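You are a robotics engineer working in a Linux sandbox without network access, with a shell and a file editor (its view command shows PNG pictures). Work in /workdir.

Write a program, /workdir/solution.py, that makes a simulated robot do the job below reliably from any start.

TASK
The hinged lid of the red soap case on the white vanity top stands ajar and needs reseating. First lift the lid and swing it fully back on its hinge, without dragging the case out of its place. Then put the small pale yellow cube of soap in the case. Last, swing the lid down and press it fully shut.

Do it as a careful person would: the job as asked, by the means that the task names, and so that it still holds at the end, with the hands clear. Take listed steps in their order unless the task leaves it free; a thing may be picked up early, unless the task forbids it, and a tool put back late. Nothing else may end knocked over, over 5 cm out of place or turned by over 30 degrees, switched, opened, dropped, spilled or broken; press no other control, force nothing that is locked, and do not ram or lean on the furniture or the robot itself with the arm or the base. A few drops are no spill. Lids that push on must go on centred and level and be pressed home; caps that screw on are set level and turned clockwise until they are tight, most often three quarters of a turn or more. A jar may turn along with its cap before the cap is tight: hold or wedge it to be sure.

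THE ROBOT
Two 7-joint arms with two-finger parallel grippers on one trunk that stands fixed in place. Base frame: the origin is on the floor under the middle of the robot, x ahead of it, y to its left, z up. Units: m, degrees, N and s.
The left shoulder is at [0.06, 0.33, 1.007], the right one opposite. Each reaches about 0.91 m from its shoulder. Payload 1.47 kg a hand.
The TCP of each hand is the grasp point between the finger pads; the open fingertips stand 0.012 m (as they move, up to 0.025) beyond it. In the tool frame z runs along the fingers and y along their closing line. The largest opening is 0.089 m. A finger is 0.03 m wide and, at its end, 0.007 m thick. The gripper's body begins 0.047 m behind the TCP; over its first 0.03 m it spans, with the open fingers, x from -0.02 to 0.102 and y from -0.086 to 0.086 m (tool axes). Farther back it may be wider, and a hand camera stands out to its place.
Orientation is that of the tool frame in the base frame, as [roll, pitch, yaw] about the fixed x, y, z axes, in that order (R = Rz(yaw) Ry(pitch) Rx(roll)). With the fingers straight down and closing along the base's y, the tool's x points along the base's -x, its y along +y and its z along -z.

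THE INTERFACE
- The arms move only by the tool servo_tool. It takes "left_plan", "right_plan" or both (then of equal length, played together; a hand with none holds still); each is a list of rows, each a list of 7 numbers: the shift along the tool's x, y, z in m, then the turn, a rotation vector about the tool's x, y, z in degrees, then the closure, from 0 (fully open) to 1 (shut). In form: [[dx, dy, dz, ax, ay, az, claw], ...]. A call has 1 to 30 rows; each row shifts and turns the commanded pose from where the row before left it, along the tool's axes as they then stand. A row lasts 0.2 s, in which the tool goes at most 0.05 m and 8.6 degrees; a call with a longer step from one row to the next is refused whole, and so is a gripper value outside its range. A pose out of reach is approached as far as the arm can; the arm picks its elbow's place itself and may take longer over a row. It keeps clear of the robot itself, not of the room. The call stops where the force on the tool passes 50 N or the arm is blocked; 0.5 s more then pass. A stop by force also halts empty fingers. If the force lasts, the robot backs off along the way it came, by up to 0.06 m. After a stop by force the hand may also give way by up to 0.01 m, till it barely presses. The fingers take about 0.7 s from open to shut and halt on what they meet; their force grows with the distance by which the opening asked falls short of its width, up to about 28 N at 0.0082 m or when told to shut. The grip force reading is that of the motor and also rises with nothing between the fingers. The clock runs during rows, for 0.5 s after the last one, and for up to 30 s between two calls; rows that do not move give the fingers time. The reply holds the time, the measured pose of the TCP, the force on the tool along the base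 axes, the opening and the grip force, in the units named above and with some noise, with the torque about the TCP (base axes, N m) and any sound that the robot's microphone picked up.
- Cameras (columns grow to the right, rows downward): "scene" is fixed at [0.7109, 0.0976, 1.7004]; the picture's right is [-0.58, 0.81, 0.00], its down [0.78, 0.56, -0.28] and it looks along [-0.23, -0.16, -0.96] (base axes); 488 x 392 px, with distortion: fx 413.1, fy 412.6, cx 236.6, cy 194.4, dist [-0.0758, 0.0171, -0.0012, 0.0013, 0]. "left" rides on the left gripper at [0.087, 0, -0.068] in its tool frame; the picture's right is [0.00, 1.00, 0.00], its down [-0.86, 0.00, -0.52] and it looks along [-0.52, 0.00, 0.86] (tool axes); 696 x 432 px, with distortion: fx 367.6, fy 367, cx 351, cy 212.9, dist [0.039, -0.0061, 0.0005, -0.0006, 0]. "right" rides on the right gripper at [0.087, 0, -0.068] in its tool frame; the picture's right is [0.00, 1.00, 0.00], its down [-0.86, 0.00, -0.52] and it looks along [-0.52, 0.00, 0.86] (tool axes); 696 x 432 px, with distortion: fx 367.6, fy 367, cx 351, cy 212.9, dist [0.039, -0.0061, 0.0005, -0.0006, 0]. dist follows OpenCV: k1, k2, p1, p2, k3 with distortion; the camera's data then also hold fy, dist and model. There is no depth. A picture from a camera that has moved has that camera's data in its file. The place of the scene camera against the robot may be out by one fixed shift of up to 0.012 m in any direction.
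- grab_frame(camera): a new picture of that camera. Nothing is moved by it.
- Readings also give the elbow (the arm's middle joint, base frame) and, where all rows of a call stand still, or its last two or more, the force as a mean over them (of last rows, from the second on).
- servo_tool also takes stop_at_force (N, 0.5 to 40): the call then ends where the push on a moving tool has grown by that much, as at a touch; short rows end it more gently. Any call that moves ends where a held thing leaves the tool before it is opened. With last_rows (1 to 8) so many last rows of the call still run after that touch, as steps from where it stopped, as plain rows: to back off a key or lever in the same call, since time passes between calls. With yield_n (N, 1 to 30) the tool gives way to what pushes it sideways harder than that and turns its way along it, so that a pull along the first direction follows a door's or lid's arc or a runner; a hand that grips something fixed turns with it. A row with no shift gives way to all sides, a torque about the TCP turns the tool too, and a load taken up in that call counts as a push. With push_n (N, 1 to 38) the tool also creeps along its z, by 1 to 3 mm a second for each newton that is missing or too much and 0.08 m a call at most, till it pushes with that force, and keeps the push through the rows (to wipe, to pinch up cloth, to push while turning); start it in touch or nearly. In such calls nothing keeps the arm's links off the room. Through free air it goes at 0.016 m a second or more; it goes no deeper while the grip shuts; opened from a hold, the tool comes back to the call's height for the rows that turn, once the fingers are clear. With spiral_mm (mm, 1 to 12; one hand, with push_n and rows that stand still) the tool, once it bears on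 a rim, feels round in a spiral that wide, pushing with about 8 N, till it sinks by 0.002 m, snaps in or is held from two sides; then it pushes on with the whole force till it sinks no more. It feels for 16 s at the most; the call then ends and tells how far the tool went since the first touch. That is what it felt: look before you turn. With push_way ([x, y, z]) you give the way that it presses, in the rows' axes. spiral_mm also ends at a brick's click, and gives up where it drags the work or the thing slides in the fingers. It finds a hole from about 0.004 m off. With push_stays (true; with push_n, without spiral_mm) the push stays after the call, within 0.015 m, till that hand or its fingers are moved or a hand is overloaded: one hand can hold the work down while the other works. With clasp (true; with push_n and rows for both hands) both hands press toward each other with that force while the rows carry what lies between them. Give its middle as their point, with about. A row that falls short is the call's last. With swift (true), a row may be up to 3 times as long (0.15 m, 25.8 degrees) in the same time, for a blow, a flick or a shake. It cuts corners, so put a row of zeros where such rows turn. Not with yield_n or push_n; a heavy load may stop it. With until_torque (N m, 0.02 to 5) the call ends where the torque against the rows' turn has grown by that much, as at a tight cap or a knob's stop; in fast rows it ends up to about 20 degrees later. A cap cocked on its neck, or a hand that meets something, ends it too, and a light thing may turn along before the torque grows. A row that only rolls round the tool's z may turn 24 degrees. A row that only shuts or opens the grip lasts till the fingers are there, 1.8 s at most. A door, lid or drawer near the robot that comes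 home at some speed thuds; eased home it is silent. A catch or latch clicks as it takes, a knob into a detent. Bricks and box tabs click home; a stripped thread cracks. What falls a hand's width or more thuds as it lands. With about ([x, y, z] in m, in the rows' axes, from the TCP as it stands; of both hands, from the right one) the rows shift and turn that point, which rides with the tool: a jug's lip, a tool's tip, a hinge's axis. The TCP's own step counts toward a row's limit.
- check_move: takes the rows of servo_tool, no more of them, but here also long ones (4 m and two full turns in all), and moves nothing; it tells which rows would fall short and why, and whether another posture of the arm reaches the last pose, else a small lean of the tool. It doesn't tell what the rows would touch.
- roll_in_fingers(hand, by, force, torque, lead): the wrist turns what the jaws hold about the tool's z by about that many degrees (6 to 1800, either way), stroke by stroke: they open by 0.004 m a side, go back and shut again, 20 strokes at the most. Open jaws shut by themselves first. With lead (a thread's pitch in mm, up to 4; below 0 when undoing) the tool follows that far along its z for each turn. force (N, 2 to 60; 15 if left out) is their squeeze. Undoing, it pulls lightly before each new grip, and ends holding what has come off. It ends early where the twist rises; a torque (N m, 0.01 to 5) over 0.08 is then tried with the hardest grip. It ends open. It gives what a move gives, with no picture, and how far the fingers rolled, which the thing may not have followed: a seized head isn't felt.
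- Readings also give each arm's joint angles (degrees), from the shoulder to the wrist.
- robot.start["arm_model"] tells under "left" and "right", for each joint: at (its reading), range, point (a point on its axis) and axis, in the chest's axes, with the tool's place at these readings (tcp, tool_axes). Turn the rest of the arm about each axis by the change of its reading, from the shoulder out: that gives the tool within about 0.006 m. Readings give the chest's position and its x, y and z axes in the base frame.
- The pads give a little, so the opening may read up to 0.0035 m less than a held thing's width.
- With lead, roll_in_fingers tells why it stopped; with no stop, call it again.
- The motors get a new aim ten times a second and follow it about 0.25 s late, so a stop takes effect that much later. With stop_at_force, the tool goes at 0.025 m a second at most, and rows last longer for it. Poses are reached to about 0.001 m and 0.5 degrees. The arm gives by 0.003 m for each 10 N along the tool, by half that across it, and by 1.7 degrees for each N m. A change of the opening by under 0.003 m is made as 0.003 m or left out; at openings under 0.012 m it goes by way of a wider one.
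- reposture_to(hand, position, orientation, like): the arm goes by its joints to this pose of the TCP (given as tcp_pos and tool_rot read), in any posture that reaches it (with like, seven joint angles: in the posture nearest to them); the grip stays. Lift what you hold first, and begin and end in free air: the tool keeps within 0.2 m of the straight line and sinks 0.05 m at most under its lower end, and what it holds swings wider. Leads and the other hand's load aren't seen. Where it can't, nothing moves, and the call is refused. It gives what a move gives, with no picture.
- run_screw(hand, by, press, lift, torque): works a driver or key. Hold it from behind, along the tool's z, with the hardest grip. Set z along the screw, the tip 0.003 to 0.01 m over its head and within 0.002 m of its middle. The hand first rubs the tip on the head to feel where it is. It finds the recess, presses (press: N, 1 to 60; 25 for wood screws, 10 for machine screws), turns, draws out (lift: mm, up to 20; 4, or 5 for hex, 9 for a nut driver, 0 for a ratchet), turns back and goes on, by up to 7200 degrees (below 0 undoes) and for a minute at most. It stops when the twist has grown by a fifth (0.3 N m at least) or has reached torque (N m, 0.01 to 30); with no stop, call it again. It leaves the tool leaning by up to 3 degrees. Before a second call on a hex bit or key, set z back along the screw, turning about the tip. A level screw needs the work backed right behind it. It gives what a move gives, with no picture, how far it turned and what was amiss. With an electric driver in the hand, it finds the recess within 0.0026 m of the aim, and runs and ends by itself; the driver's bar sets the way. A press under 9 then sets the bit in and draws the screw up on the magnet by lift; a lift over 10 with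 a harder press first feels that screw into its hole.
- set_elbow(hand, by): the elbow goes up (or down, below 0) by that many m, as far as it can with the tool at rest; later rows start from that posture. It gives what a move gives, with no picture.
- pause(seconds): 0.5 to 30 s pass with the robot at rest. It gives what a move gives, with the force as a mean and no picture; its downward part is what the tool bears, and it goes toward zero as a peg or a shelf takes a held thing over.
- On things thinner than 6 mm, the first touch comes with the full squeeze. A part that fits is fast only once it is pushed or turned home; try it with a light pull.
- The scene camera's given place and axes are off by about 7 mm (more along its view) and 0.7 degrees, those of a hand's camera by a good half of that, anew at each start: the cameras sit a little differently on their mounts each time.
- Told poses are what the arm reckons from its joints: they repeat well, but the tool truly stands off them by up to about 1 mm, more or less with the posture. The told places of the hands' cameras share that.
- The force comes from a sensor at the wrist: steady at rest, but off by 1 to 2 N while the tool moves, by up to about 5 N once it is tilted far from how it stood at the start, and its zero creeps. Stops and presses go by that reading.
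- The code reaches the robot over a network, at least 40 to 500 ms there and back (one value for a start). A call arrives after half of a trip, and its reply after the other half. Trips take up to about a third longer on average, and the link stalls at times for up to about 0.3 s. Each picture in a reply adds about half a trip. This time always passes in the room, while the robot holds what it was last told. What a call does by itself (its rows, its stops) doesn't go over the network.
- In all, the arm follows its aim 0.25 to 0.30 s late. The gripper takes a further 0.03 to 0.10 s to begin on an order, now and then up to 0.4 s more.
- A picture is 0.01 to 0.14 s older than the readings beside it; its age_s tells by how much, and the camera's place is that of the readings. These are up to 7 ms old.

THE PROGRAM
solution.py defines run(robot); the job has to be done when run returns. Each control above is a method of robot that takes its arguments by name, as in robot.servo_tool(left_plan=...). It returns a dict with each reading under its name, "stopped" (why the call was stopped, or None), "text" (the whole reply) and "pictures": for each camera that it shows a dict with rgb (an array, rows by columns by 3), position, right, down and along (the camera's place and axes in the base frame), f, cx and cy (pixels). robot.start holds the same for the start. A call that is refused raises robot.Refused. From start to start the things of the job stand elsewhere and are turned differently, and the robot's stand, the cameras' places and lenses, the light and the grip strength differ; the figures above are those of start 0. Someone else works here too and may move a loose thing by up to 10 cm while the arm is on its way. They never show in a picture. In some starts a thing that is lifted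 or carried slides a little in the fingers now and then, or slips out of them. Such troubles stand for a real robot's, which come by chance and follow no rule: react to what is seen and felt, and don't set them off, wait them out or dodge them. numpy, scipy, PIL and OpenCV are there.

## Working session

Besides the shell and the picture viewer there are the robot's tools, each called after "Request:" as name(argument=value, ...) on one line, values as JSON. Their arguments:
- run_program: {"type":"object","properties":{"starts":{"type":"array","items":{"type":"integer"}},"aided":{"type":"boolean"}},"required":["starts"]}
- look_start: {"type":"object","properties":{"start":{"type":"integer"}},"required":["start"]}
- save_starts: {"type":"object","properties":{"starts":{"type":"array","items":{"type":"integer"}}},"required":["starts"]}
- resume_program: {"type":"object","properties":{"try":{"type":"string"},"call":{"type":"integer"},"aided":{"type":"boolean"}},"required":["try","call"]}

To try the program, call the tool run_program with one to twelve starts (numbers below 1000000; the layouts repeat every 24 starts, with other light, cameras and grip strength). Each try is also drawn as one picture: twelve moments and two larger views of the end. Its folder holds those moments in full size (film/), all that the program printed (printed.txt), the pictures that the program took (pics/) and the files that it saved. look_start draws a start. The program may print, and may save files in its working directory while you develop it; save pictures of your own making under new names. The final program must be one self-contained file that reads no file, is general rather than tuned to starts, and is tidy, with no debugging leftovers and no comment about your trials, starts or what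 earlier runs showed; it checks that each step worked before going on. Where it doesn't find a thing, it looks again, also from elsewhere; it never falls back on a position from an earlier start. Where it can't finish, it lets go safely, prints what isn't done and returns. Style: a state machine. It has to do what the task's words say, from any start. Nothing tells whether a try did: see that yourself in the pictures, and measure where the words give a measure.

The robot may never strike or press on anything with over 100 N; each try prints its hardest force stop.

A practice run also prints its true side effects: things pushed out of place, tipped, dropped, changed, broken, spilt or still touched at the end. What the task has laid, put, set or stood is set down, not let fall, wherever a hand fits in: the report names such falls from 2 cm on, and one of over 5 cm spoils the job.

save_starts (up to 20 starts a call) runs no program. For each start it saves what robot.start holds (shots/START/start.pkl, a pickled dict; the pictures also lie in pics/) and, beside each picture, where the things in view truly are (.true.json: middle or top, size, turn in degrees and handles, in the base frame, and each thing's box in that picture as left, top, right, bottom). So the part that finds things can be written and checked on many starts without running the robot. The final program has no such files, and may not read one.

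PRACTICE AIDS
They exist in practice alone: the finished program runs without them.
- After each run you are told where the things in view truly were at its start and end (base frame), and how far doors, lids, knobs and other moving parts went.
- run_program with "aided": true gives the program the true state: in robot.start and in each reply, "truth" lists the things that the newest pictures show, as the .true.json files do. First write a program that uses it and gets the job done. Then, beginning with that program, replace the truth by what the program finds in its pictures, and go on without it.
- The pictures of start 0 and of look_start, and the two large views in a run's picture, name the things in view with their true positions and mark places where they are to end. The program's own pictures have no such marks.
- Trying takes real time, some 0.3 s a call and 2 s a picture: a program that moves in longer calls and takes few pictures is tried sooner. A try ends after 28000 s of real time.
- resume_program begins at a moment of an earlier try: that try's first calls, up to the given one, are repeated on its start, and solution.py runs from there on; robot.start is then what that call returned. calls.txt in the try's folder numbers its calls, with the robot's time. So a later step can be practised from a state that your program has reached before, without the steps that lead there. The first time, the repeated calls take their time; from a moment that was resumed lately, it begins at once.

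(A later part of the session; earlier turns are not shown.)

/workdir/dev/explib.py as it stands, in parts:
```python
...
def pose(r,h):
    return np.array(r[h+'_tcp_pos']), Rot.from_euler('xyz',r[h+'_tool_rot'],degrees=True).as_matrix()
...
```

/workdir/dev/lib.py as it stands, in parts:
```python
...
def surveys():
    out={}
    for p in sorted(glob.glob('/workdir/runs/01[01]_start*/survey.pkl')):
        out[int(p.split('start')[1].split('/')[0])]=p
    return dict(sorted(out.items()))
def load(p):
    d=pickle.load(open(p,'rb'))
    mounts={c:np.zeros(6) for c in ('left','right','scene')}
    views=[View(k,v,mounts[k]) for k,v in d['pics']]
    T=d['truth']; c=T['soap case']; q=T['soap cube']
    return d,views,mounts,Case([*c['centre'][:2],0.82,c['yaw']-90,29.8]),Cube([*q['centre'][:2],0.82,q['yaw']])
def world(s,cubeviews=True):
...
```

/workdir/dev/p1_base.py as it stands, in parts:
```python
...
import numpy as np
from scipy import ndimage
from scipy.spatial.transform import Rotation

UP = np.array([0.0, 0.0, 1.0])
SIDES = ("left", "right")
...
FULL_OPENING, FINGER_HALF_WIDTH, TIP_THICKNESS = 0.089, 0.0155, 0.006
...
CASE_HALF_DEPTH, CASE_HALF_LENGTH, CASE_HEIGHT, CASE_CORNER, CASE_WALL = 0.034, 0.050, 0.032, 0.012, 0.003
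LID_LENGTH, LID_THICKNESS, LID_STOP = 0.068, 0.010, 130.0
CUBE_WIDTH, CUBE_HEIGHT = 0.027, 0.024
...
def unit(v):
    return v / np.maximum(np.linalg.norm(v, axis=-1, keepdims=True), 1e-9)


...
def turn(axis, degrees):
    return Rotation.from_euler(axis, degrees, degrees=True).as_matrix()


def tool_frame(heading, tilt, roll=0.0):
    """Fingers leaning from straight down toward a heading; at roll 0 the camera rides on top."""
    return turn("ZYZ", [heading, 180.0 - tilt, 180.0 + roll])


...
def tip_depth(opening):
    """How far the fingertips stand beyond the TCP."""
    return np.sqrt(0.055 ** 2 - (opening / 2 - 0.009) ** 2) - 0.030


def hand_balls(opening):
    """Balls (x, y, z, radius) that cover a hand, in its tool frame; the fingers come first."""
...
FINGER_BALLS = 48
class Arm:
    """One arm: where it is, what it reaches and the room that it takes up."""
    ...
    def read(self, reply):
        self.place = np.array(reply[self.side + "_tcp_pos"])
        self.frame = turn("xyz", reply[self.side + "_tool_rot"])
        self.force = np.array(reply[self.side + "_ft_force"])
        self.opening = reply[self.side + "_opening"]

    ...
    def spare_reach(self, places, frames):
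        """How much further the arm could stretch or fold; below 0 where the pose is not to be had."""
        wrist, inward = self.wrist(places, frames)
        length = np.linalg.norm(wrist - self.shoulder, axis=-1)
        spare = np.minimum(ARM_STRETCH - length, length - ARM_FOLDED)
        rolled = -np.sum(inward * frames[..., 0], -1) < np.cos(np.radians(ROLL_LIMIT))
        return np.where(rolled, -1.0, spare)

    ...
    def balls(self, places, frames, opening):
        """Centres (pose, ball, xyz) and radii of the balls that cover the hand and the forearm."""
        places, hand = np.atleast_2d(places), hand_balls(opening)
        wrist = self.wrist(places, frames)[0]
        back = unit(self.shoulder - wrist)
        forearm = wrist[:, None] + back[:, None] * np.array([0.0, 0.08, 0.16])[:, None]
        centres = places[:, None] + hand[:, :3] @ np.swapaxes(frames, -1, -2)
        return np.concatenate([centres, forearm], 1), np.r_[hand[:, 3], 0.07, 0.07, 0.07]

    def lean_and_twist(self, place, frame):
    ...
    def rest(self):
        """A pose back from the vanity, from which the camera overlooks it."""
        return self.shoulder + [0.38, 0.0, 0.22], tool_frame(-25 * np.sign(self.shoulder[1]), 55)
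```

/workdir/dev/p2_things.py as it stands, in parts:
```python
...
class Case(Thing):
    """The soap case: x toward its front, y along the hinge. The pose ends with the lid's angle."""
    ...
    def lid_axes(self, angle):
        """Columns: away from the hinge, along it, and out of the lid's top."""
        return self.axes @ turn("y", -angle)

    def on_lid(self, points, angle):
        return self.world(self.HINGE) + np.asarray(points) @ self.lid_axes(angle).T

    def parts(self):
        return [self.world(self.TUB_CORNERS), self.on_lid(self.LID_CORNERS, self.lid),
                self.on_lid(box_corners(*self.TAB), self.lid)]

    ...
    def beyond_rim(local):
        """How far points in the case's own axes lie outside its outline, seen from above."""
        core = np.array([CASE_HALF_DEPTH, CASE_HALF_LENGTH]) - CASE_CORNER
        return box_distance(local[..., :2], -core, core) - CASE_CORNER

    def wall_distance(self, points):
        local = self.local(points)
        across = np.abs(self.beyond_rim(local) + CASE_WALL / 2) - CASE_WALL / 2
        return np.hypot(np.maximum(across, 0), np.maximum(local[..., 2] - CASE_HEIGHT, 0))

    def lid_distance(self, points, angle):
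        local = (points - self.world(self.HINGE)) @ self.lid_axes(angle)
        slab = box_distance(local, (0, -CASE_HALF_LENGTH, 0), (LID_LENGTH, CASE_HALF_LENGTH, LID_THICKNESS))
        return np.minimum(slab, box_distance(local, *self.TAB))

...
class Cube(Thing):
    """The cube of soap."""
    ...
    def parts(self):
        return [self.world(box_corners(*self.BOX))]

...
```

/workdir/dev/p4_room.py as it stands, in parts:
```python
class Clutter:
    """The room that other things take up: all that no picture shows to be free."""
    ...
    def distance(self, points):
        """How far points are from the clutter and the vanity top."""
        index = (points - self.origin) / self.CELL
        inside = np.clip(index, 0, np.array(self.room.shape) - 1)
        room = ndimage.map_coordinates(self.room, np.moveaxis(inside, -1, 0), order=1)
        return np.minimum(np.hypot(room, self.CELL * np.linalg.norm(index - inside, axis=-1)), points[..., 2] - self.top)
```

```bash
cd /workdir/dev && python - <<'E'
s=open('p1_base.py').read()
s=s.replace('''    return turn("ZYZ", [heading, 180.0 - tilt, 180.0 + roll])
''','''    return turn("ZYZ", np.stack(np.broadcast_arrays(heading, 180.0 - tilt, 180.0 + roll), -1))


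def grid(*axes):
    """Every combination of the values, as one flat array for each axis."""
    return [values.ravel() for values in np.meshgrid(*axes, indexing="ij")]
''')
s=s.replace("""self.shoulder + [0.38, 0.0, 0.22], tool_frame(-25 * np.sign(self.shoulder[1]), 55)""","""self.shoulder * [1, 1.1, 1] + [0.35, 0.0, 0.23], tool_frame(-25 * np.sign(self.shoulder[1]), 65)""")
s=s.replace("""        places, hand = np.atleast_2d(places), hand_balls(opening)
        wrist = self.wrist(places, frames)[0]
        back = unit(self.shoulder - wrist)
        forearm = wrist[:, None] + back[:, None] * np.array([0.0, 0.08, 0.16])[:, None]
        centres = places[:, None] + hand[:, :3] @ np.swapaxes(frames, -1, -2)
        return np.concatenate([centres, forearm], 1), np.r_[hand[:, 3], 0.07, 0.07, 0.07]
""","""        hand, wrist = hand_balls(opening), self.wrist(places, frames)[0][..., None, :]
        forearm = wrist + unit(self.shoulder - wrist) * np.array([0.0, 0.08, 0.16])[:, None]
        centres = places[..., None, :] + hand[:, :3] @ np.swapaxes(frames, -1, -2)
        return np.concatenate([centres, forearm], -2), np.r_[hand[:, 3], 0.07, 0.07, 0.07]
""").replace('"""Centres (pose, ball, xyz) and radii','"""Centres and radii')
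s=s.replace("from scipy import ndimage\n","from scipy import ndimage\nfrom scipy.spatial.distance import cdist\n")
open('p1_base.py','w').write(s)
s=open('p4_room.py').read()
s=s.replace('''from the clutter and the vanity top."""''','''from the clutter."""''')
s=s.replace("return np.minimum(np.hypot(room, self.CELL * np.linalg.norm(index - inside, axis=-1)), points[..., 2] - self.top)","return np.hypot(room, self.CELL * np.linalg.norm(index - inside, axis=-1))")
open('p4_room.py','w').write(s)
E
cat > p5_plan.py <<'E'


# ------------------------------------------------------------------ planning

Action = namedtuple("Action", "cost arm frame places")
"""One hand's part in a step: it keeps its frame, and goes through the places."""

HOVER = 0.07
LANDING = 0.009
GRIP_OPENING, RELEASE_OPENING = 0.047, 0.034


def strain(margin, ample):
    """0 while a margin is ample, rising to 1 as it runs out, and endless once it is gone."""
    return np.where(margin < 0, np.inf, np.maximum(1 - margin / ample, 0) ** 2)


def cheapest(cost, count):
    order = np.argsort(cost)[:count]
    return order[np.isfinite(cost[order])]


def way_in(places, frames):
    """Places on the way to these: down from above, and then along the fingers."""
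    back = -HOVER * frames[..., 2]
    return np.stack([places + back + 0.04 * UP, places + back, places + back / 2], -2)


def lowest_tip(frames, down):
    """From the TCP to the part of the shut fingertips that stands out furthest in a direction."""
    leads = np.sum(frames[..., :2] * np.asarray(down)[..., None], -2)
    local = np.clip(leads * 10, -1, 1) * [FINGER_HALF_WIDTH, TIP_THICKNESS]
    return np.sum(frames[..., :2] * local[..., None, :], -1) + tip_depth(0.0) * frames[..., 2]


class Planner:
    """Finds ways for the hands that are in reach and keep clear of everything else."""

    def __init__(self, arms, case, cube, clutter):
        self.arms, self.case, self.cube, self.clutter = arms, case, cube, clutter

    def reach_cost(self, arm, places, frames):
        return strain(arm.spare_reach(places, frames[:, None]).min(1), 0.04)

    def room_cost(self, centres, radii, others):
        """For balls by (choice, pose, ball): how close they come to the clutter, the top and other things."""
        cost = 2 * strain((self.clutter.distance(centres) - radii).min((1, 2)), 0.025)
        cost += strain((centres[..., 2] - radii - self.case.foot[2])[..., FINGER_BALLS:].min((1, 2)) - 0.005, 0.015)
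        for thing in filter(None, others):
            cost += strain((thing.distance(centres) - radii).min((1, 2)) - 0.001, 0.010)
        return cost

    def holds(self, arm):
        """Ways to pin the case down, with the edge of the shut fingertips across its rim."""
        case = self.case
        rim = [(0.0325, 0.022), (0.0325, 0.034), (0.0295, 0.0455), (0.020, 0.0485), (0.012, 0.0485)]
        heading, tilt, roll, side, spot, slide = grid(np.arange(0, 360, 15), (10, 20, 30, 40, 50), (-90, 90), (-1, 1),
                                                      range(len(rim)), (-0.009, -0.0045, 0, 0.0045, 0.009))
        frames = tool_frame(heading, tilt, roll)
        spots = np.c_[np.array(rim)[spot], np.full(len(spot), CASE_HEIGHT)]
        spots[:, 1] *= side
        middles = case.world(spots) + slide[:, None] * frames[..., 0]
        edges = middles[:, None] + np.linspace(-0.0145, 0.0145, 7)[:, None] * frames[:, None, :, 0]
        beyond = case.beyond_rim(case.local(edges))
        across = np.minimum(-0.001 - beyond.min(1), beyond.max(1) + 0.002)
        touch = middles - lowest_tip(frames, -UP)
        above = touch + LANDING * UP
        places = np.concatenate([way_in(above, frames), above[:, None], touch[:, None]], 1)
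        cost = 2 * strain(across - 0.003, 0.005) + self.reach_cost(arm, places[:, 2:], frames) + (tilt / 130) ** 2
        able = np.isfinite(cost)
        centres, radii = arm.balls(places[able], frames[able, None], 0.0)
        lid = [case.lid_distance(centres[:, -1], angle) for angle in np.linspace(min(case.lid, 30), LID_STOP, 7)]
        lid += list(np.moveaxis(case.lid_distance(centres[:, :-1], min(case.lid, 30)), 1, 0))
        cost[able] += 2 * strain((np.min(lid, 0) - radii).min(1) - 0.002, 0.008) + self.room_cost(centres, radii, [self.cube])
        alike = cost.reshape(-1, 5 * len(rim))
        best = alike.argmin(1) + np.arange(len(alike)) * alike.shape[1]
        return [Action(cost[k], arm, frames[k], places[k]) for k in best[cheapest(cost[best], 200)]]

    def swings(self, arm, angles):
        """Ways to push the lid through the angles with the flat side of the shut fingers."""
        case, opening = self.case, angles[-1] > angles[0]
        pitches = np.arange(-20, 51, 10) if opening else np.arange(-35, 36, 10)
        pitch, lean, roll, along = grid(pitches, np.arange(-45, 46, 15), (0, 180), (-0.033, 0.0, 0.033))
        upright = tool_frame(case.heading + 180, pitch)
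        down, push = upright[..., 2], upright[..., 0] * (1 if opening else -1)
        frames = tool_frame(case.heading + 180, pitch, roll) @ turn("x", lean)
        path = []
        for angle in angles:
            outward = case.lid_axes(angle)[:, 0]
            edge = case.on_lid(np.c_[np.full(len(along), LID_LENGTH), along, 0 * along + (0 if opening else LID_THICKNESS)], angle)
            facing = np.minimum(push @ outward, 0)[:, None]
            path.append(edge + (0.012 + 0.009 * facing ** 2) * np.where(facing < 0, down, -outward))
        path = np.stack(path, 1) - lowest_tip(frames, push + down)[:, None]
        before = path[:, 0] - push * np.where(along == 0, 0.014, 0.010)[:, None]
        after = path[:, -1] + 0.014 * case.lid_axes(angles[-1])[:, 2] * (-1 if opening else 1)
        places = np.concatenate([way_in(before, frames), before[:, None], path, after[:, None], way_in(after, frames)[:, ::-1]], 1)
        leverage = np.where(push @ case.lid_axes(angles[0])[:, 0] < 0, np.abs(push @ case.lid_axes(angles[0])[:, 2]), 1)
        cost = 2 * strain(leverage - 0.2, 0.45) + self.reach_cost(arm, places[:, 2:-2], frames) + (lean / 110) ** 2
        able = np.isfinite(cost)
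        centres, radii = arm.balls(places[able], frames[able, None], 0.0)
        lids = [angles[0]] * 4 + list(angles) + [angles[-1]] * 4
        lid = np.min([case.lid_distance(centres[:, k], angle) for k, angle in enumerate(lids)], 0) - radii
        cost[able] += strain(lid[:, FINGER_BALLS:].min(1) - 0.002, 0.008) + self.room_cost(centres, radii, [self.cube])
        cost[able] += strain((case.wall_distance(centres) - radii).min((1, 2)) - 0.002, 0.006)
        return [Action(cost[k], arm, frames[k], places[k]) for k in cheapest(cost, 80)]

    def hold_and_swing(self, angles):
        """Pairs of a hold and a swing that leave each other room, the best first."""
        pairs = []
        for holder, swinger in (self.arms, self.arms[::-1]):
            holds = self.holds(holder)
            if not holds:
                continue
            held, radii = holder.balls(np.array([h.places[-1] for h in holds]), np.array([h.frame for h in holds]), 0.0)
            some = np.r_[0:FINGER_BALLS:4, FINGER_BALLS:len(radii)]
            held, radii = held[:, some].reshape(-1, 3), radii[some]
            for swing in self.swings(swinger, angles):
                swept = swinger.balls(swing.places[1::2], swing.frame, 0.0)[0][:, some]
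                gaps = cdist(held, swept.reshape(-1, 3)).reshape(len(holds), len(radii), -1, len(radii)).min(2)
                gaps = (gaps - radii - radii[:, None]).min((1, 2))
                cost = swing.cost + np.array([h.cost for h in holds]) + 2 * strain(gaps - 0.005, 0.035)
                pairs += [(cost[k], holds[k], swing, gaps[k]) for k in cheapest(cost, 2)]
        return [pair for pair in sorted(pairs, key=lambda pair: pair[0])]

    def presses(self):
        """Ways to ease the lid down with the shut fingertips on its top, near the front; the best first."""
        case, found = self.case, []
        heading, tilt, roll = grid(np.arange(0, 360, 15), (0, 10, 20, 30, 40), (-90, 0, 90, 180))
        frames, path = tool_frame(heading, tilt, roll), []
        angles = np.linspace(case.lid + 14, 7, 6)
        for angle in angles:
            normal = case.lid_axes(angle)[:, 2]
            stands_out = (lowest_tip(frames, -normal) - lowest_tip(frames, -UP)) @ normal
            path.append(case.on_lid((0.056, 0, LID_THICKNESS), angle) - lowest_tip(frames, -UP) - stands_out[:, None] * normal)
        places = np.concatenate([way_in(path[0], frames), np.stack(path, 1)], 1)
        overhang = np.where(tilt == 0, np.abs(frames[..., 0] @ case.axes[:, 0]), 0)
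        for arm in self.arms:
            centres, radii = arm.balls(places, frames[:, None], 0.0)
            lid = np.min([case.lid_distance(centres[:, k], min(angle, case.lid)) for k, angle in enumerate([90] * 3 + list(angles))], 0)
            cost = self.reach_cost(arm, places[:, 2:], frames) + self.room_cost(centres, radii, []) + (tilt / 60) ** 2
            cost += strain((lid - radii)[:, FINGER_BALLS:].min(1) - 0.002, 0.015) + 0.3 * overhang
            found += [Action(cost[k], arm, frames[k], places[k]) for k in cheapest(cost, 10)]
        return sorted(found, key=lambda action: action.cost)

    def picks(self, arm):
        """Ways to take the cube by two of its sides."""
        cube = self.cube
        heading, tilt = grid(cube.heading + np.arange(0, 360, 90), np.arange(-45, 46, 7.5))
        frames = tool_frame(heading, tilt)
        tip_height = np.maximum(0.008, 0.005 + FINGER_HALF_WIDTH * np.abs(np.sin(np.radians(tilt))))
        past_middle = (CUBE_HEIGHT / 2 - tip_height) / np.cos(np.radians(tilt))
        grasp = cube.middle + (past_middle - tip_depth(CUBE_WIDTH))[:, None] * frames[..., 2]
        near = grasp - 0.032 * frames[..., 2]
        places = np.concatenate([way_in(near, frames), near[:, None], grasp[:, None]], 1)
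        cost = self.reach_cost(arm, places[:, 2:], frames) + (tilt / 70) ** 2
        cost += self.room_cost(*arm.balls(places, frames[:, None], GRIP_OPENING), [self.case])
        return [Action(cost[k], arm, frames[k], places[k]) for k in cheapest(cost, 30)]

    def puts(self, arm, frame, offset):
        """Ways to set the cube down in the case; it was taken in that frame, its foot at that offset from the TCP."""
        case = self.case
        swivel, tip, front, along = grid(np.arange(0, 360, 15), (-15, 0, 15), (-0.011, -0.005, 0, 0.005, 0.011), (-0.022, -0.011, 0, 0.011, 0.022))
        turns = turn("z", swivel) @ Rotation.from_rotvec(np.outer(tip, frame[:, 1]), degrees=True).as_matrix()
        frames = turns @ frame
        feet = case.world(np.c_[front, along, CASE_WALL + CUBE_WIDTH / 2 * np.sin(np.radians(np.abs(tip)))])
        corners = feet[:, None] + (self.cube.parts()[0] - self.cube.foot) @ np.swapaxes(turns, 1, 2)
        inside = -CASE_WALL - case.beyond_rim(case.local(corners)).max(1)
        places = (feet - turns @ offset)[:, None] + np.outer((0.08, 0.045, 0.02, 0.0), UP)
        cost = strain(inside - 0.002, 0.008) + self.reach_cost(arm, places, frames) + (tip / 20) ** 2
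        able = np.isfinite(cost)
        cost[able] += self.room_cost(*arm.balls(places[able], frames[able, None], RELEASE_OPENING), [case])
        return [Action(cost[k], arm, frames[k], places[k]) for k in cheapest(cost, 3)]

    def pick_and_put(self):
        """Pairs of a pick and a put, the best first."""
        pairs = []
        for pick in sorted((pick for arm in self.arms for pick in self.picks(arm)), key=lambda pick: pick.cost):
            if len(pairs) >= 6 and pick.cost > min(pair[0] for pair in pairs):
                break
            puts = self.puts(pick.arm, pick.frame, self.cube.foot - pick.places[-1])
            pairs += [(pick.cost + put.cost, pick, put) for put in puts[:1]]
        return [pair for pair in sorted(pairs, key=lambda pair: pair[0])]
E
cat > mkworlds.py <<'E'
from lib import *
W={}
for s in surveys():
    d,views,case,cube,C=world(s)
    W[s]=dict(start=d['start'],case=case.pose,cube=cube.pose,room=C.room.astype(np.float32),taken=C.taken)
pickle.dump(W,open('/tmp/worlds.pkl','wb'))
E
cat > t_plan.py <<'E'
from lib import *
import sys
W=pickle.load(open('/tmp/worlds.pkl','rb'))
def desc(a,case):
    z=a.frame[:,2]; l=case.axes.T@z
    return '%s %.2f t%2.0f h%4.0f'%(a.arm.side[0],a.cost,np.degrees(np.arccos(-z[2])),np.degrees(np.arctan2(l[1],l[0])))
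for s,w in W.items():
    if sys.argv[1:] and str(s) not in sys.argv[1:]: continue
    arms=[Arm(x,w['start']) for x in SIDES]; case=Case(w['case']); cube=Cube(w['cube'])
    C=Clutter(case.foot[2]); C.room=w['room']; t0=time.time()
    o=Planner(arms,case,cube,C).hold_and_swing(np.linspace(30,130,11)); t1=time.time()
    op=Case([*case.pose[:4],130])
    p=Planner(arms,op,cube,C).pick_and_put(); t2=time.time()
    c=Planner(arms,op,None,C).hold_and_swing(np.linspace(130,35,11))
    r=Planner(arms,Case([*case.pose[:4],35]),None,C).presses()
    f=lambda x:'NONE' if not x else '%.2f (%s|%s)'%(x[0][0],desc(x[0][1],case),desc(x[0][2],case))+(' g%2.0f'%(x[0][3]*1e3) if len(x[0])>3 else '')
    print('%2d'%s,'O',f(o),'P',f(p),'C',f(c),'R',desc(r[0],case) if r else 'NONE','%.1f %.1f'%(t1-t0,t2-t1))
E
python mkworlds.py && python t_plan.py
```

```text
 0 O 3.82 (r 2.80 t50 h 167|l 0.39 t45 h  90) g20 P 0.43 (r 0.18 t30 h 117|r 0.25 t30 h 177) C 1.91 (r 1.73 t50 h 152|l 0.08 t30 h  81) g32 R l 0.11 t20 h  77 1.7 0.8
 1 O 1.78 (l 1.69 t50 h 116|r 0.02 t42 h-157) g34 P 1.21 (l 1.21 t 8 h -49|l 0.00 t 8 h 176) C 1.65 (r 1.65 t50 h 146|l 0.00 t 5 h  -0) g57 R l 0.02 tnan h 176 3.0 0.2
 2 O NONE P 0.26 (l 0.20 t23 h-156|l 0.06 t23 h-171) C 1.68 (l 1.66 t50 h-137|r 0.02 t38 h -25) g48 R l 0.01 t 0 h  88 1.9 0.3
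 3 O 2.98 (r 2.48 t50 h  95|l 0.32 t15 h -90) g30 P 0.01 (l 0.01 t 0 h -95|l 0.00 t 0 h  10) C 2.48 (r 2.48 t50 h  95|l 0.00 t25 h  -0) g60 R l 0.03 t10 h -10 1.5 0.7
 4 O 3.88 (l 2.66 t50 h-168|r 1.01 t31 h -73) g29 P 0.10 (r 0.06 t15 h -74|r 0.04 t15 h   1) C 1.65 (l 1.65 t50 h-138|r 0.00 t 5 h  -0) g45 R r 0.03 t10 h-108 2.1 0.5
 5 O NONE P 0.27 (l 0.01 t 8 h 138|l 0.26 t 8 h-177) C 3.48 (l 2.70 t40 h-107|r 0.17 t55 h -60) g21 R l 0.03 t10 h-122 1.1 1.7
 6 O NONE P 0.60 (l 0.18 t30 h-139|l 0.41 t30 h  -4) C 1.89 (r 1.85 t50 h-102|l 0.04 t16 h 108) g45 R l 0.03 t10 h -57 2.5 1.1
 7 O 2.05 (l 1.68 t50 h 105|r 0.15 t42 h-157) g28 P 0.24 (l 0.20 t23 h -68|l 0.03 t23 h-173) C 1.68 (r 1.68 t50 h 105|l 0.00 t25 h  -0) g64 R l 0.00 t 0 h -90 3.2 0.8
 8 O 2.86 (l 2.42 t50 h-175|r 0.39 t45 h -90) g34 P 0.01 (l 0.01 t 7 h 102|l 0.00 t 7 h 177) C 1.76 (r 1.64 t50 h-145|l 0.08 t21 h 134) g35 R l 0.03 t 0 h   5 2.5 0.5
 9 O 3.81 (l 2.22 t50 h-164|r 0.39 t45 h -90) g13 P 0.21 (l 0.18 t23 h-174|l 0.03 t23 h-174) C 2.01 (l 1.76 t50 h 166|r 0.13 t33 h-114) g31 R l 0.15 t20 h-164 2.3 0.3
10 O 3.08 (r 1.70 t50 h 104|l 0.96 t10 h   0) g24 P 1.34 (l 0.78 t30 h  38|l 0.56 t15 h  -7) C 1.70 (r 1.70 t50 h 104|l 0.00 t15 h  -0) g62 R l 0.00 t 0 h 179 1.4 1.5
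11 O NONE P 1.23 (r 0.10 t23 h -13|r 1.12 t23 h -28) C 1.68 (l 1.68 t50 h-109|r 0.00 t35 h   0) g40 R l 0.02 t 0 h  86 1.6 0.4
12 O 2.17 (r 1.99 t50 h-162|l 0.17 t48 h 109) g37 P 1.06 (l 0.78 t30 h  35|l 0.29 t30 h-175) C 1.68 (r 1.66 t50 h 138|l 0.02 t16 h  72) g50 R l 0.01 tnan h   3 3.3 0.4
13 O 3.11 (r 2.02 t40 h 108|l 0.64 t15 h -90) g23 P 1.94 (l 1.38 t30 h   9|l 0.56 t15 h  -6) C 2.02 (r 2.02 t40 h 108|l 0.00 t25 h  -0) g58 R l 0.01 t 0 h-177 1.7 0.5
14 O 5.00 (l 1.74 t50 h-106|r 1.59 t18 h -57) g 8 P 2.49 (l 1.42 t22 h -74|l 1.07 t22 h-149) C 1.98 (l 1.68 t50 h-136|r 0.23 t45 h -95) g34 R r 0.11 t20 h -46 1.5 0.3
19 O NONE P 0.01 (l 0.01 t 8 h -99|l 0.00 t 8 h   6) C NONE R l 0.03 t10 h -35 1.4 1.4
20 O 1.88 (r 1.63 t50 h-142|l 0.07 t41 h 131) g30 P 1.02 (l 1.01 t23 h  94|l 0.01 t23 h-176) C 1.63 (r 1.63 t50 h-142|l 0.00 t 5 h   0) g56 R l 0.03 t10 h 113 4.0 0.6
21 O 2.40 (r 1.71 t50 h-105|l 0.47 t42 h 157) g28 P 0.11 (r 0.10 t23 h-108|r 0.00 t22 h 177) C 1.80 (l 1.72 t50 h-150|r 0.07 t30 h -81) g44 R r 0.03 t10 h-105 2.3 0.4
22 O NONE P 0.08 (l 0.05 t15 h  94|l 0.03 t15 h   4) C 3.50 (r 3.46 t30 h 129|l 0.00 t35 h   0) g35 R r 0.03 t10 h   9 1.7 0.3
23 O 2.91 (r 2.34 t40 h 100|l 0.24 t15 h -90) g26 P 0.00 (l 0.00 t 0 h-120|l 0.00 t 0 h   0) C 2.34 (r 2.34 t40 h 100|l 0.00 t25 h   0) g48 R l 0.03 t 0 h  85 1.7 0.9/workdir/dev/t_plan.py:6: RuntimeWarning: invalid value encountered in arccos
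  return '%s %.2f t%2.0f h%4.0f'%(a.arm.side[0],a.cost,np.degrees(np.arccos(-z[2])),np.degrees(np.arctan2(l[1],l[0])))
```

```bash
cd /workdir/dev && python - <<'E'
s=open('p5_plan.py').read()
old=s[s.index("    def holds(self, arm):"):s.index("    def swings(self")]
new='''    def holds(self, arm, lid_low):
        """Ways to pin the case down, with a long edge of the shut fingertips across its rim."""
        case = self.case
        rim = np.array([(0.0325, 0.024), (0.0325, 0.036), (0.0295, 0.0455), (0.020, 0.0485), (0.010, 0.0485)])
        slides = np.array([-0.010, -0.007, -0.003, 0.003, 0.007, 0.010])
        heading, tilt, roll, pitch, side, spot, slide = grid(np.arange(0, 360, 15), (12, 25, 37, 48), (-90, 90),
                                                             (-15, 0, 15), (-1, 1), range(len(rim)), slides)
        frames = tool_frame(heading, tilt, roll) @ turn("y", pitch)
        middles = case.world(np.c_[rim[spot, 0], rim[spot, 1] * side, np.full(len(spot), CASE_HEIGHT)])
        middles += slide[:, None] * frames[..., 0]
        edges = case.local(middles[:, None] + np.linspace(-0.015, 0.015, 13)[:, None] * frames[:, None, :, 0])
        beyond = case.beyond_rim(edges)
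        across = np.minimum(-0.001 - beyond.min(1), beyond.max(1) + 0.002)
        sunk = CASE_HEIGHT - np.where(np.abs(beyond + CASE_WALL / 2) < 0.002, edges[..., 2], CASE_HEIGHT).min(1)
        lower_side = -np.sign(frames[:, 2, 1:2]) * TIP_THICKNESS * frames[..., 1]
        touch = middles + sunk[:, None] * UP - lower_side - tip_depth(0.0) * frames[..., 2]
        above = touch + LANDING * UP
        places = np.concatenate([way_in(above, frames), above[:, None], touch[:, None]], 1)
        cost = 2 * strain(across - 0.0025, 0.005) + self.reach_cost(arm, places[:, 2:], frames)
        cost += (tilt / 130) ** 2 + (pitch / 35) ** 2
        lid = np.full(len(cost), -1.0)
        able = np.isfinite(cost)
        centres, radii = arm.balls(places[able, 2:4], frames[able, None], 0.0)
        lid[able] = (case.lid_distance(centres, case.lid) - radii).min((1, 2))
        able = lid > 0.001
        centres, radii = arm.balls(places[able], frames[able, None], 0.0)
        swept = [case.lid_distance(centres[:, -1], angle) for angle in np.linspace(lid_low, LID_STOP, 7)]
        lid[able] = np.minimum(lid[able], (np.min(swept, 0) - radii).min(1))
        cost += 2 * strain(lid - 0.001, 0.006)
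        able = np.isfinite(cost)
        cost[able] += self.room_cost(*arm.balls(places[able], frames[able, None], 0.0), [self.cube])
        alike = cost.reshape(-1, len(slides) * len(rim))
        best = alike.argmin(1) + np.arange(len(alike)) * alike.shape[1]
        return [Action(cost[k], arm, frames[k], places[k]) for k in best[cheapest(cost[best], 200)]]

'''
s=s.replace(old,new).replace("self.holds(holder)","self.holds(holder, min(angles) - 2)").replace("LANDING = 0.009","LANDING = 0.007")
open('p5_plan.py','w').write(s)
E
sed -i 's/np.arccos(-z\[2\])/np.arccos(min(1,-z[2]))/' t_plan.py; python t_plan.py
```

```text
 0 O 1.79 (r 0.71 t50 h 162|l 0.39 t45 h  90) g20 P 0.43 (r 0.18 t30 h 117|r 0.25 t30 h 177) C 0.25 (r 0.08 t37 h 167|l 0.14 t33 h 114) g36 R l 0.11 t20 h  77 3.4 0.7
 1 O 0.53 (l 0.38 t50 h 120|r 0.02 t42 h-157) g31 P 1.21 (l 1.21 t 8 h -49|l 0.00 t 8 h 176) C 0.09 (r 0.08 t37 h 146|l 0.00 t 5 h  -0) g38 R l 0.02 t 0 h 176 5.4 0.3
 2 O 1.43 (r 1.43 t50 h -82|l 0.00 t10 h-180) g42 P 0.26 (l 0.20 t23 h-156|l 0.06 t23 h-171) C 0.10 (l 0.08 t37 h-137|r 0.02 t38 h -25) g43 R l 0.01 t 0 h  88 3.0 0.3
 3 O 1.16 (r 0.57 t40 h 104|l 0.32 t15 h -90) g27 P 0.01 (l 0.01 t 0 h -95|l 0.00 t 0 h  10) C 0.27 (r 0.27 t40 h 104|l 0.00 t25 h  -0) g68 R l 0.03 t10 h -10 1.1 0.7
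 4 O 2.57 (l 0.55 t50 h-158|r 1.01 t31 h -73) g15 P 0.10 (r 0.06 t15 h -74|r 0.04 t15 h   1) C 0.08 (l 0.08 t37 h-138|r 0.00 t15 h  -0) g40 R r 0.03 t10 h-108 3.5 0.4
 5 O 5.25 (r 2.17 t50 h -67|l 1.80 t15 h -90) g12 P 0.27 (l 0.01 t 8 h 138|l 0.26 t 8 h-177) C 1.60 (l 0.76 t37 h-107|r 0.17 t55 h -60) g20 R l 0.03 t10 h-122 1.1 1.5
 6 O 5.32 (l 3.25 t50 h-157|r 1.10 t46 h -80) g16 P 0.60 (l 0.18 t30 h-139|l 0.41 t30 h  -4) C 0.18 (r 0.14 t48 h-102|l 0.04 t16 h 108) g40 R l 0.03 t10 h -57 2.4 1.1
 7 O 0.62 (r 0.26 t19 h-143|l 0.17 t48 h 109) g29 P 0.24 (l 0.20 t23 h -68|l 0.03 t23 h-173) C 0.08 (r 0.08 t37 h-165|l 0.00 t25 h  -0) g44 R l 0.00 t 0 h -90 5.4 0.8
 8 O 1.57 (l 0.73 t50 h-165|r 0.39 t45 h -90) g23 P 0.01 (l 0.01 t 7 h 102|l 0.00 t 7 h 177) C 0.25 (l 0.08 t37 h-145|r 0.17 t45 h -85) g48 R l 0.03 t 0 h   5 4.9 0.5
 9 O 1.71 (l 0.73 t19 h 143|r 0.17 t46 h-100) g18 P 0.21 (l 0.18 t23 h-174|l 0.03 t23 h-174) C 0.34 (l 0.25 t29 h 169|r 0.07 t30 h -99) g38 R l 0.15 t20 h-164 3.5 0.3
10 O 1.85 (r 0.76 t50 h  94|l 0.96 t10 h   0) g31 P 1.34 (l 0.78 t30 h  38|l 0.56 t15 h  -7) C 0.14 (r 0.14 t48 h 119|l 0.00 t15 h  -0) g63 R l 0.00 t 0 h 179 1.2 1.6
11 O 1.90 (r 1.85 t50 h -69|l 0.00 t10 h 180) g35 P 1.23 (r 0.10 t23 h -13|r 1.12 t23 h -28) C 0.10 (l 0.08 t37 h-139|r 0.02 t29 h -32) g44 R l 0.02 t 0 h  86 1.9 0.3
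12 O 0.91 (l 0.67 t50 h  98|r 0.00 t40 h 180) g28 P 1.06 (l 0.78 t30 h  35|l 0.29 t30 h-175) C 0.10 (r 0.08 t37 h 153|l 0.02 t16 h  72) g44 R l 0.01 t 0 h   3 5.3 0.4
13 O 1.45 (r 0.62 t40 h 102|l 0.64 t15 h -90) g29 P 1.94 (l 1.38 t30 h   9|l 0.56 t15 h  -6) C 0.22 (r 0.22 t29 h 110|l 0.00 t25 h  -0) g44 R l 0.01 t 0 h-177 1.1 0.5
14 O 3.20 (r 2.09 t50 h -66|l 0.93 t33 h-152) g29 P 2.49 (l 1.42 t22 h -74|l 1.07 t22 h-149) C 0.45 (l 0.14 t48 h-136|r 0.31 t30 h -81) g39 R r 0.11 t20 h -46 2.1 0.3
19 O NONE P 0.01 (l 0.01 t 8 h -99|l 0.00 t 8 h   6) C 2.97 (r 1.27 t50 h -40|l 0.08 t 5 h 180) g 9 R l 0.03 t10 h -35 1.1 1.4
20 O 0.46 (r 0.38 t40 h-121|l 0.07 t41 h 131) g39 P 1.02 (l 1.01 t23 h  94|l 0.01 t23 h-176) C 0.08 (r 0.08 t37 h 143|l 0.00 t15 h   0) g46 R l 0.03 t10 h 113 5.4 0.6
21 O 0.91 (r 0.43 t50 h-110|l 0.47 t42 h 157) g38 P 0.11 (r 0.10 t23 h-108|r 0.00 t22 h 177) C 0.21 (l 0.14 t48 h-165|r 0.07 t30 h -81) g40 R r 0.03 t10 h-105 4.5 0.4
22 O 2.45 (l 2.16 t29 h -68|r 0.24 t15 h  90) g34 P 0.08 (l 0.05 t15 h  94|l 0.03 t15 h   4) C 0.19 (r 0.19 t19 h 136|l 0.00 t35 h   0) g46 R r 0.03 t10 h   9 1.1 0.3
23 O 1.09 (r 0.74 t40 h  94|l 0.24 t15 h -90) g32 P 0.00 (l 0.00 t 0 h-120|l 0.00 t 0 h   0) C 0.25 (r 0.25 t29 h 102|l 0.00 t25 h   0) g48 R l 0.03 t 0 h  85 1.2 0.7
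```

```bash
cd /workdir/dev && python - <<'E'
s=open('p5_plan.py').read()
old=s[s.index("    def swings(self"):s.index("    def presses(self")]
new='''    def swings(self, arm, angles, opening):
        """Ways to push the lid through the angles: with the side of the shut fingers, or the pad of an open one."""
        case, way = self.case, np.sign(angles[-1] - angles[0])
        pitch, lean, roll, along, gap = grid(np.arange(-20, 51, 10) if way > 0 else np.arange(-35, 36, 10),
                                             np.arange(-45, 46, 15), (-90, 90) if opening else (0, 180),
                                             (-0.033, 0.0, 0.033), (0.007, 0.012))
        upright = tool_frame(case.heading + 180, pitch)
        down, push = upright[..., 2], way * upright[..., 0]
        frames = upright @ turn("XZ", np.c_[lean, roll])
        nose = tip_toward(frames, push + down, opening) - push * (TIP_THICKNESS + opening / 2) * bool(opening)
        edge = np.array([LID_LENGTH, 0, LID_THICKNESS * (way < 0)]) + np.outer(along, (0, 1, 0))
        path = []
        for angle in angles:
            outward = case.lid_axes(angle)[:, 0]
            facing = np.minimum(push @ outward, 0)[:, None]
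            overlap = (0.012 + 0.009 * facing ** 2) * np.where(facing < 0, down, -outward)
            path.append(case.on_lid(edge, angle) + overlap - nose)
        before = path[0] - push * gap[:, None]
        after = path[-1] - 0.014 * way * case.lid_axes(angles[-1])[:, 2]
        places = np.concatenate([way_in(before, frames), np.stack([before, *path, after], 1),
                                 way_in(after, frames)[:, ::-1]], 1)
        leverage = np.sqrt(1 - np.minimum(push @ case.lid_axes(angles[0])[:, 0], 0) ** 2)
        cost = 2 * strain(leverage - 0.2, 0.45) + self.reach_cost(arm, places[:, 2:-2], frames) + (lean / 110) ** 2
        able = np.isfinite(cost)
        centres, radii = arm.balls(places[able], frames[able, None], opening)
        lids = [angles[0]] * 4 + list(angles) + [angles[-1]] * 4
        lid = np.stack([case.lid_distance(centres[:, k], angle) for k, angle in enumerate(lids)], 1) - radii
        ahead = np.sum((centres[:, 4, :FINGER_BALLS] - (path[0] + nose)[able, None]) * push[able, None], -1)
        lid[:, 4:-4, :FINGER_BALLS] += (ahead < 0.01)[:, None]
        cost[able] += strain(lid.min((1, 2)) - 0.003, 0.007) + self.room_cost(centres, radii, [self.cube])
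        cost[able] += strain((case.wall_distance(centres) - radii).min((1, 2)) - 0.002, 0.006)
        best = cost.reshape(-1, 2).argmin(1) + np.arange(0, len(cost), 2)
        return [Action(cost[k], arm, frames[k], places[k], opening) for k in best[cheapest(cost[best], 50)]]

    def hold_and_swing(self, angles):
        """Pairs of a hold and a swing that leave each other room, the best first."""
        pairs = []
        for holder, swinger in (self.arms, self.arms[::-1]):
            holds = self.holds(holder, min(angles) - 2)
            if not holds:
                continue
            held, radii = holder.balls(np.array([h.places[-1] for h in holds]), np.array([h.frame for h in holds]), 0.0)
            some = np.r_[0:FINGER_BALLS:5, FINGER_BALLS:len(radii)]
            held, radii = held[:, some].reshape(-1, 3), radii[some]
            for swing in self.swings(swinger, angles, 0.0) + self.swings(swinger, angles, FULL_OPENING):
                swept = swinger.balls(swing.places[1::2], swing.frame, swing.opening)[0][:, some]
                gaps = cdist(held, swept.reshape(-1, 3)).reshape(len(holds), len(radii), -1, len(radii)).min(2)
                gaps = (gaps - radii - radii[:, None]).min((1, 2))
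                cost = swing.cost + np.array([h.cost for h in holds]) + 2 * strain(gaps - 0.005, 0.035)
                pairs += [(cost[k], holds[k], swing, gaps[k]) for k in cheapest(cost, 2)]
        return [pair for pair in sorted(pairs, key=lambda pair: pair[0])]

'''
s=s.replace(old,new)
old=s[s.index("def lowest_tip("):s.index("class Planner")]
new='''def tip_toward(frames, direction, opening=0.0):
    """From the TCP to the part of the fingertips' end that stands out furthest in a direction."""
    leads = np.sum(frames[..., :2] * np.asarray(direction)[..., None], -2)
    local = np.clip(leads * 10, -1, 1) * [FINGER_HALF_WIDTH, TIP_THICKNESS]
    return np.sum(frames[..., :2] * local[..., None, :], -1) + tip_depth(opening) * frames[..., 2]


'''
s=s.replace(old,new).replace("lowest_tip","tip_toward").replace('"cost arm frame places")','"cost arm frame places opening", defaults=[0.0])')
open('p5_plan.py','w').write(s)
s=open('t_plan.py').read()
s=s.replace("return '%s %.2f t","return '%s%s %.2f t").replace("a.arm.side[0],","a.arm.side[0],'*' if a.opening else '',")
s=s.replace("    op=Case(","    if 'O' in sys.argv: print(s,[(round(float(x[0]),2),desc(x[1],case),desc(x[2],case),round(x[3]*1e3)) for x in o[:1]],'%.1f'%(t1-t0)); continue\n    op=Case(").replace("if sys.argv[1:] and str(s)","if set(sys.argv[1:])-{'O'} and str(s)")
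open('t_plan.py','w').write(s)
E
python t_plan.py O
```

```text
0 [(1.59, 'r 1.25 t40 h 161', 'l* 0.25 t46 h 100', 33)] 4.9
1 [(0.38, 'r 0.38 t50 h 120', 'l* 0.00 t10 h 180', 40)] 6.4
2 [(1.43, 'r 1.43 t50 h -82', 'l 0.00 t10 h 180', 42)] 4.1
3 [(0.73, 'r 0.57 t40 h 104', 'l* 0.16 t18 h-123', 42)] 1.8
4 [(1.26, 'l 0.55 t50 h-158', 'r* 0.20 t48 h-109', 22)] 4.4
5 [(4.92, 'r 2.17 t50 h -67', 'l* 2.04 t25 h-142', 19)] 1.2
6 [(2.74, 'r 1.74 t50 h -77', 'l* 0.42 t10 h 180', 21)] 3.1
7 [(0.43, 'r 0.33 t50 h 124', 'l* 0.00 t10 h 180', 32)] 6.4
8 [(0.66, 'r 0.33 t50 h-120', 'l* 0.04 t18 h-123', 27)] 6.1
9 [(1.69, 'l 0.73 t19 h 143', 'r* 0.25 t46 h-100', 19)] 4.6
10 [(0.59, 'r 0.36 t50 h 109', 'l* 0.22 t 0 h-180', 39)] 1.7
11 [(1.88, 'l 0.59 t19 h-146', 'r* 0.53 t45 h -90', 19)] 2.7
12 [(0.91, 'l 0.67 t50 h  98', 'r 0.00 t40 h 180', 28)] 6.7
13 [(0.86, 'r 0.62 t40 h 102', 'l* 0.22 t 0 h 180', 37)] 1.6
14 [(2.41, 'l 1.21 t29 h-153', 'r* 0.25 t46 h-100', 16)] 3.2
19 [] 1.4
20 [(0.46, 'l 0.36 t48 h 128', 'r 0.07 t48 h-138', 37)] 7.1
21 [(0.91, 'r 0.43 t50 h-110', 'l 0.47 t42 h 157', 38)] 5.4
22 [(1.29, 'r 0.46 t19 h 136', 'l* 0.47 t30 h -90', 25)] 1.6
23 [(0.87, 'r 0.49 t40 h 109', 'l* 0.16 t18 h-123', 28)] 1.7
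```

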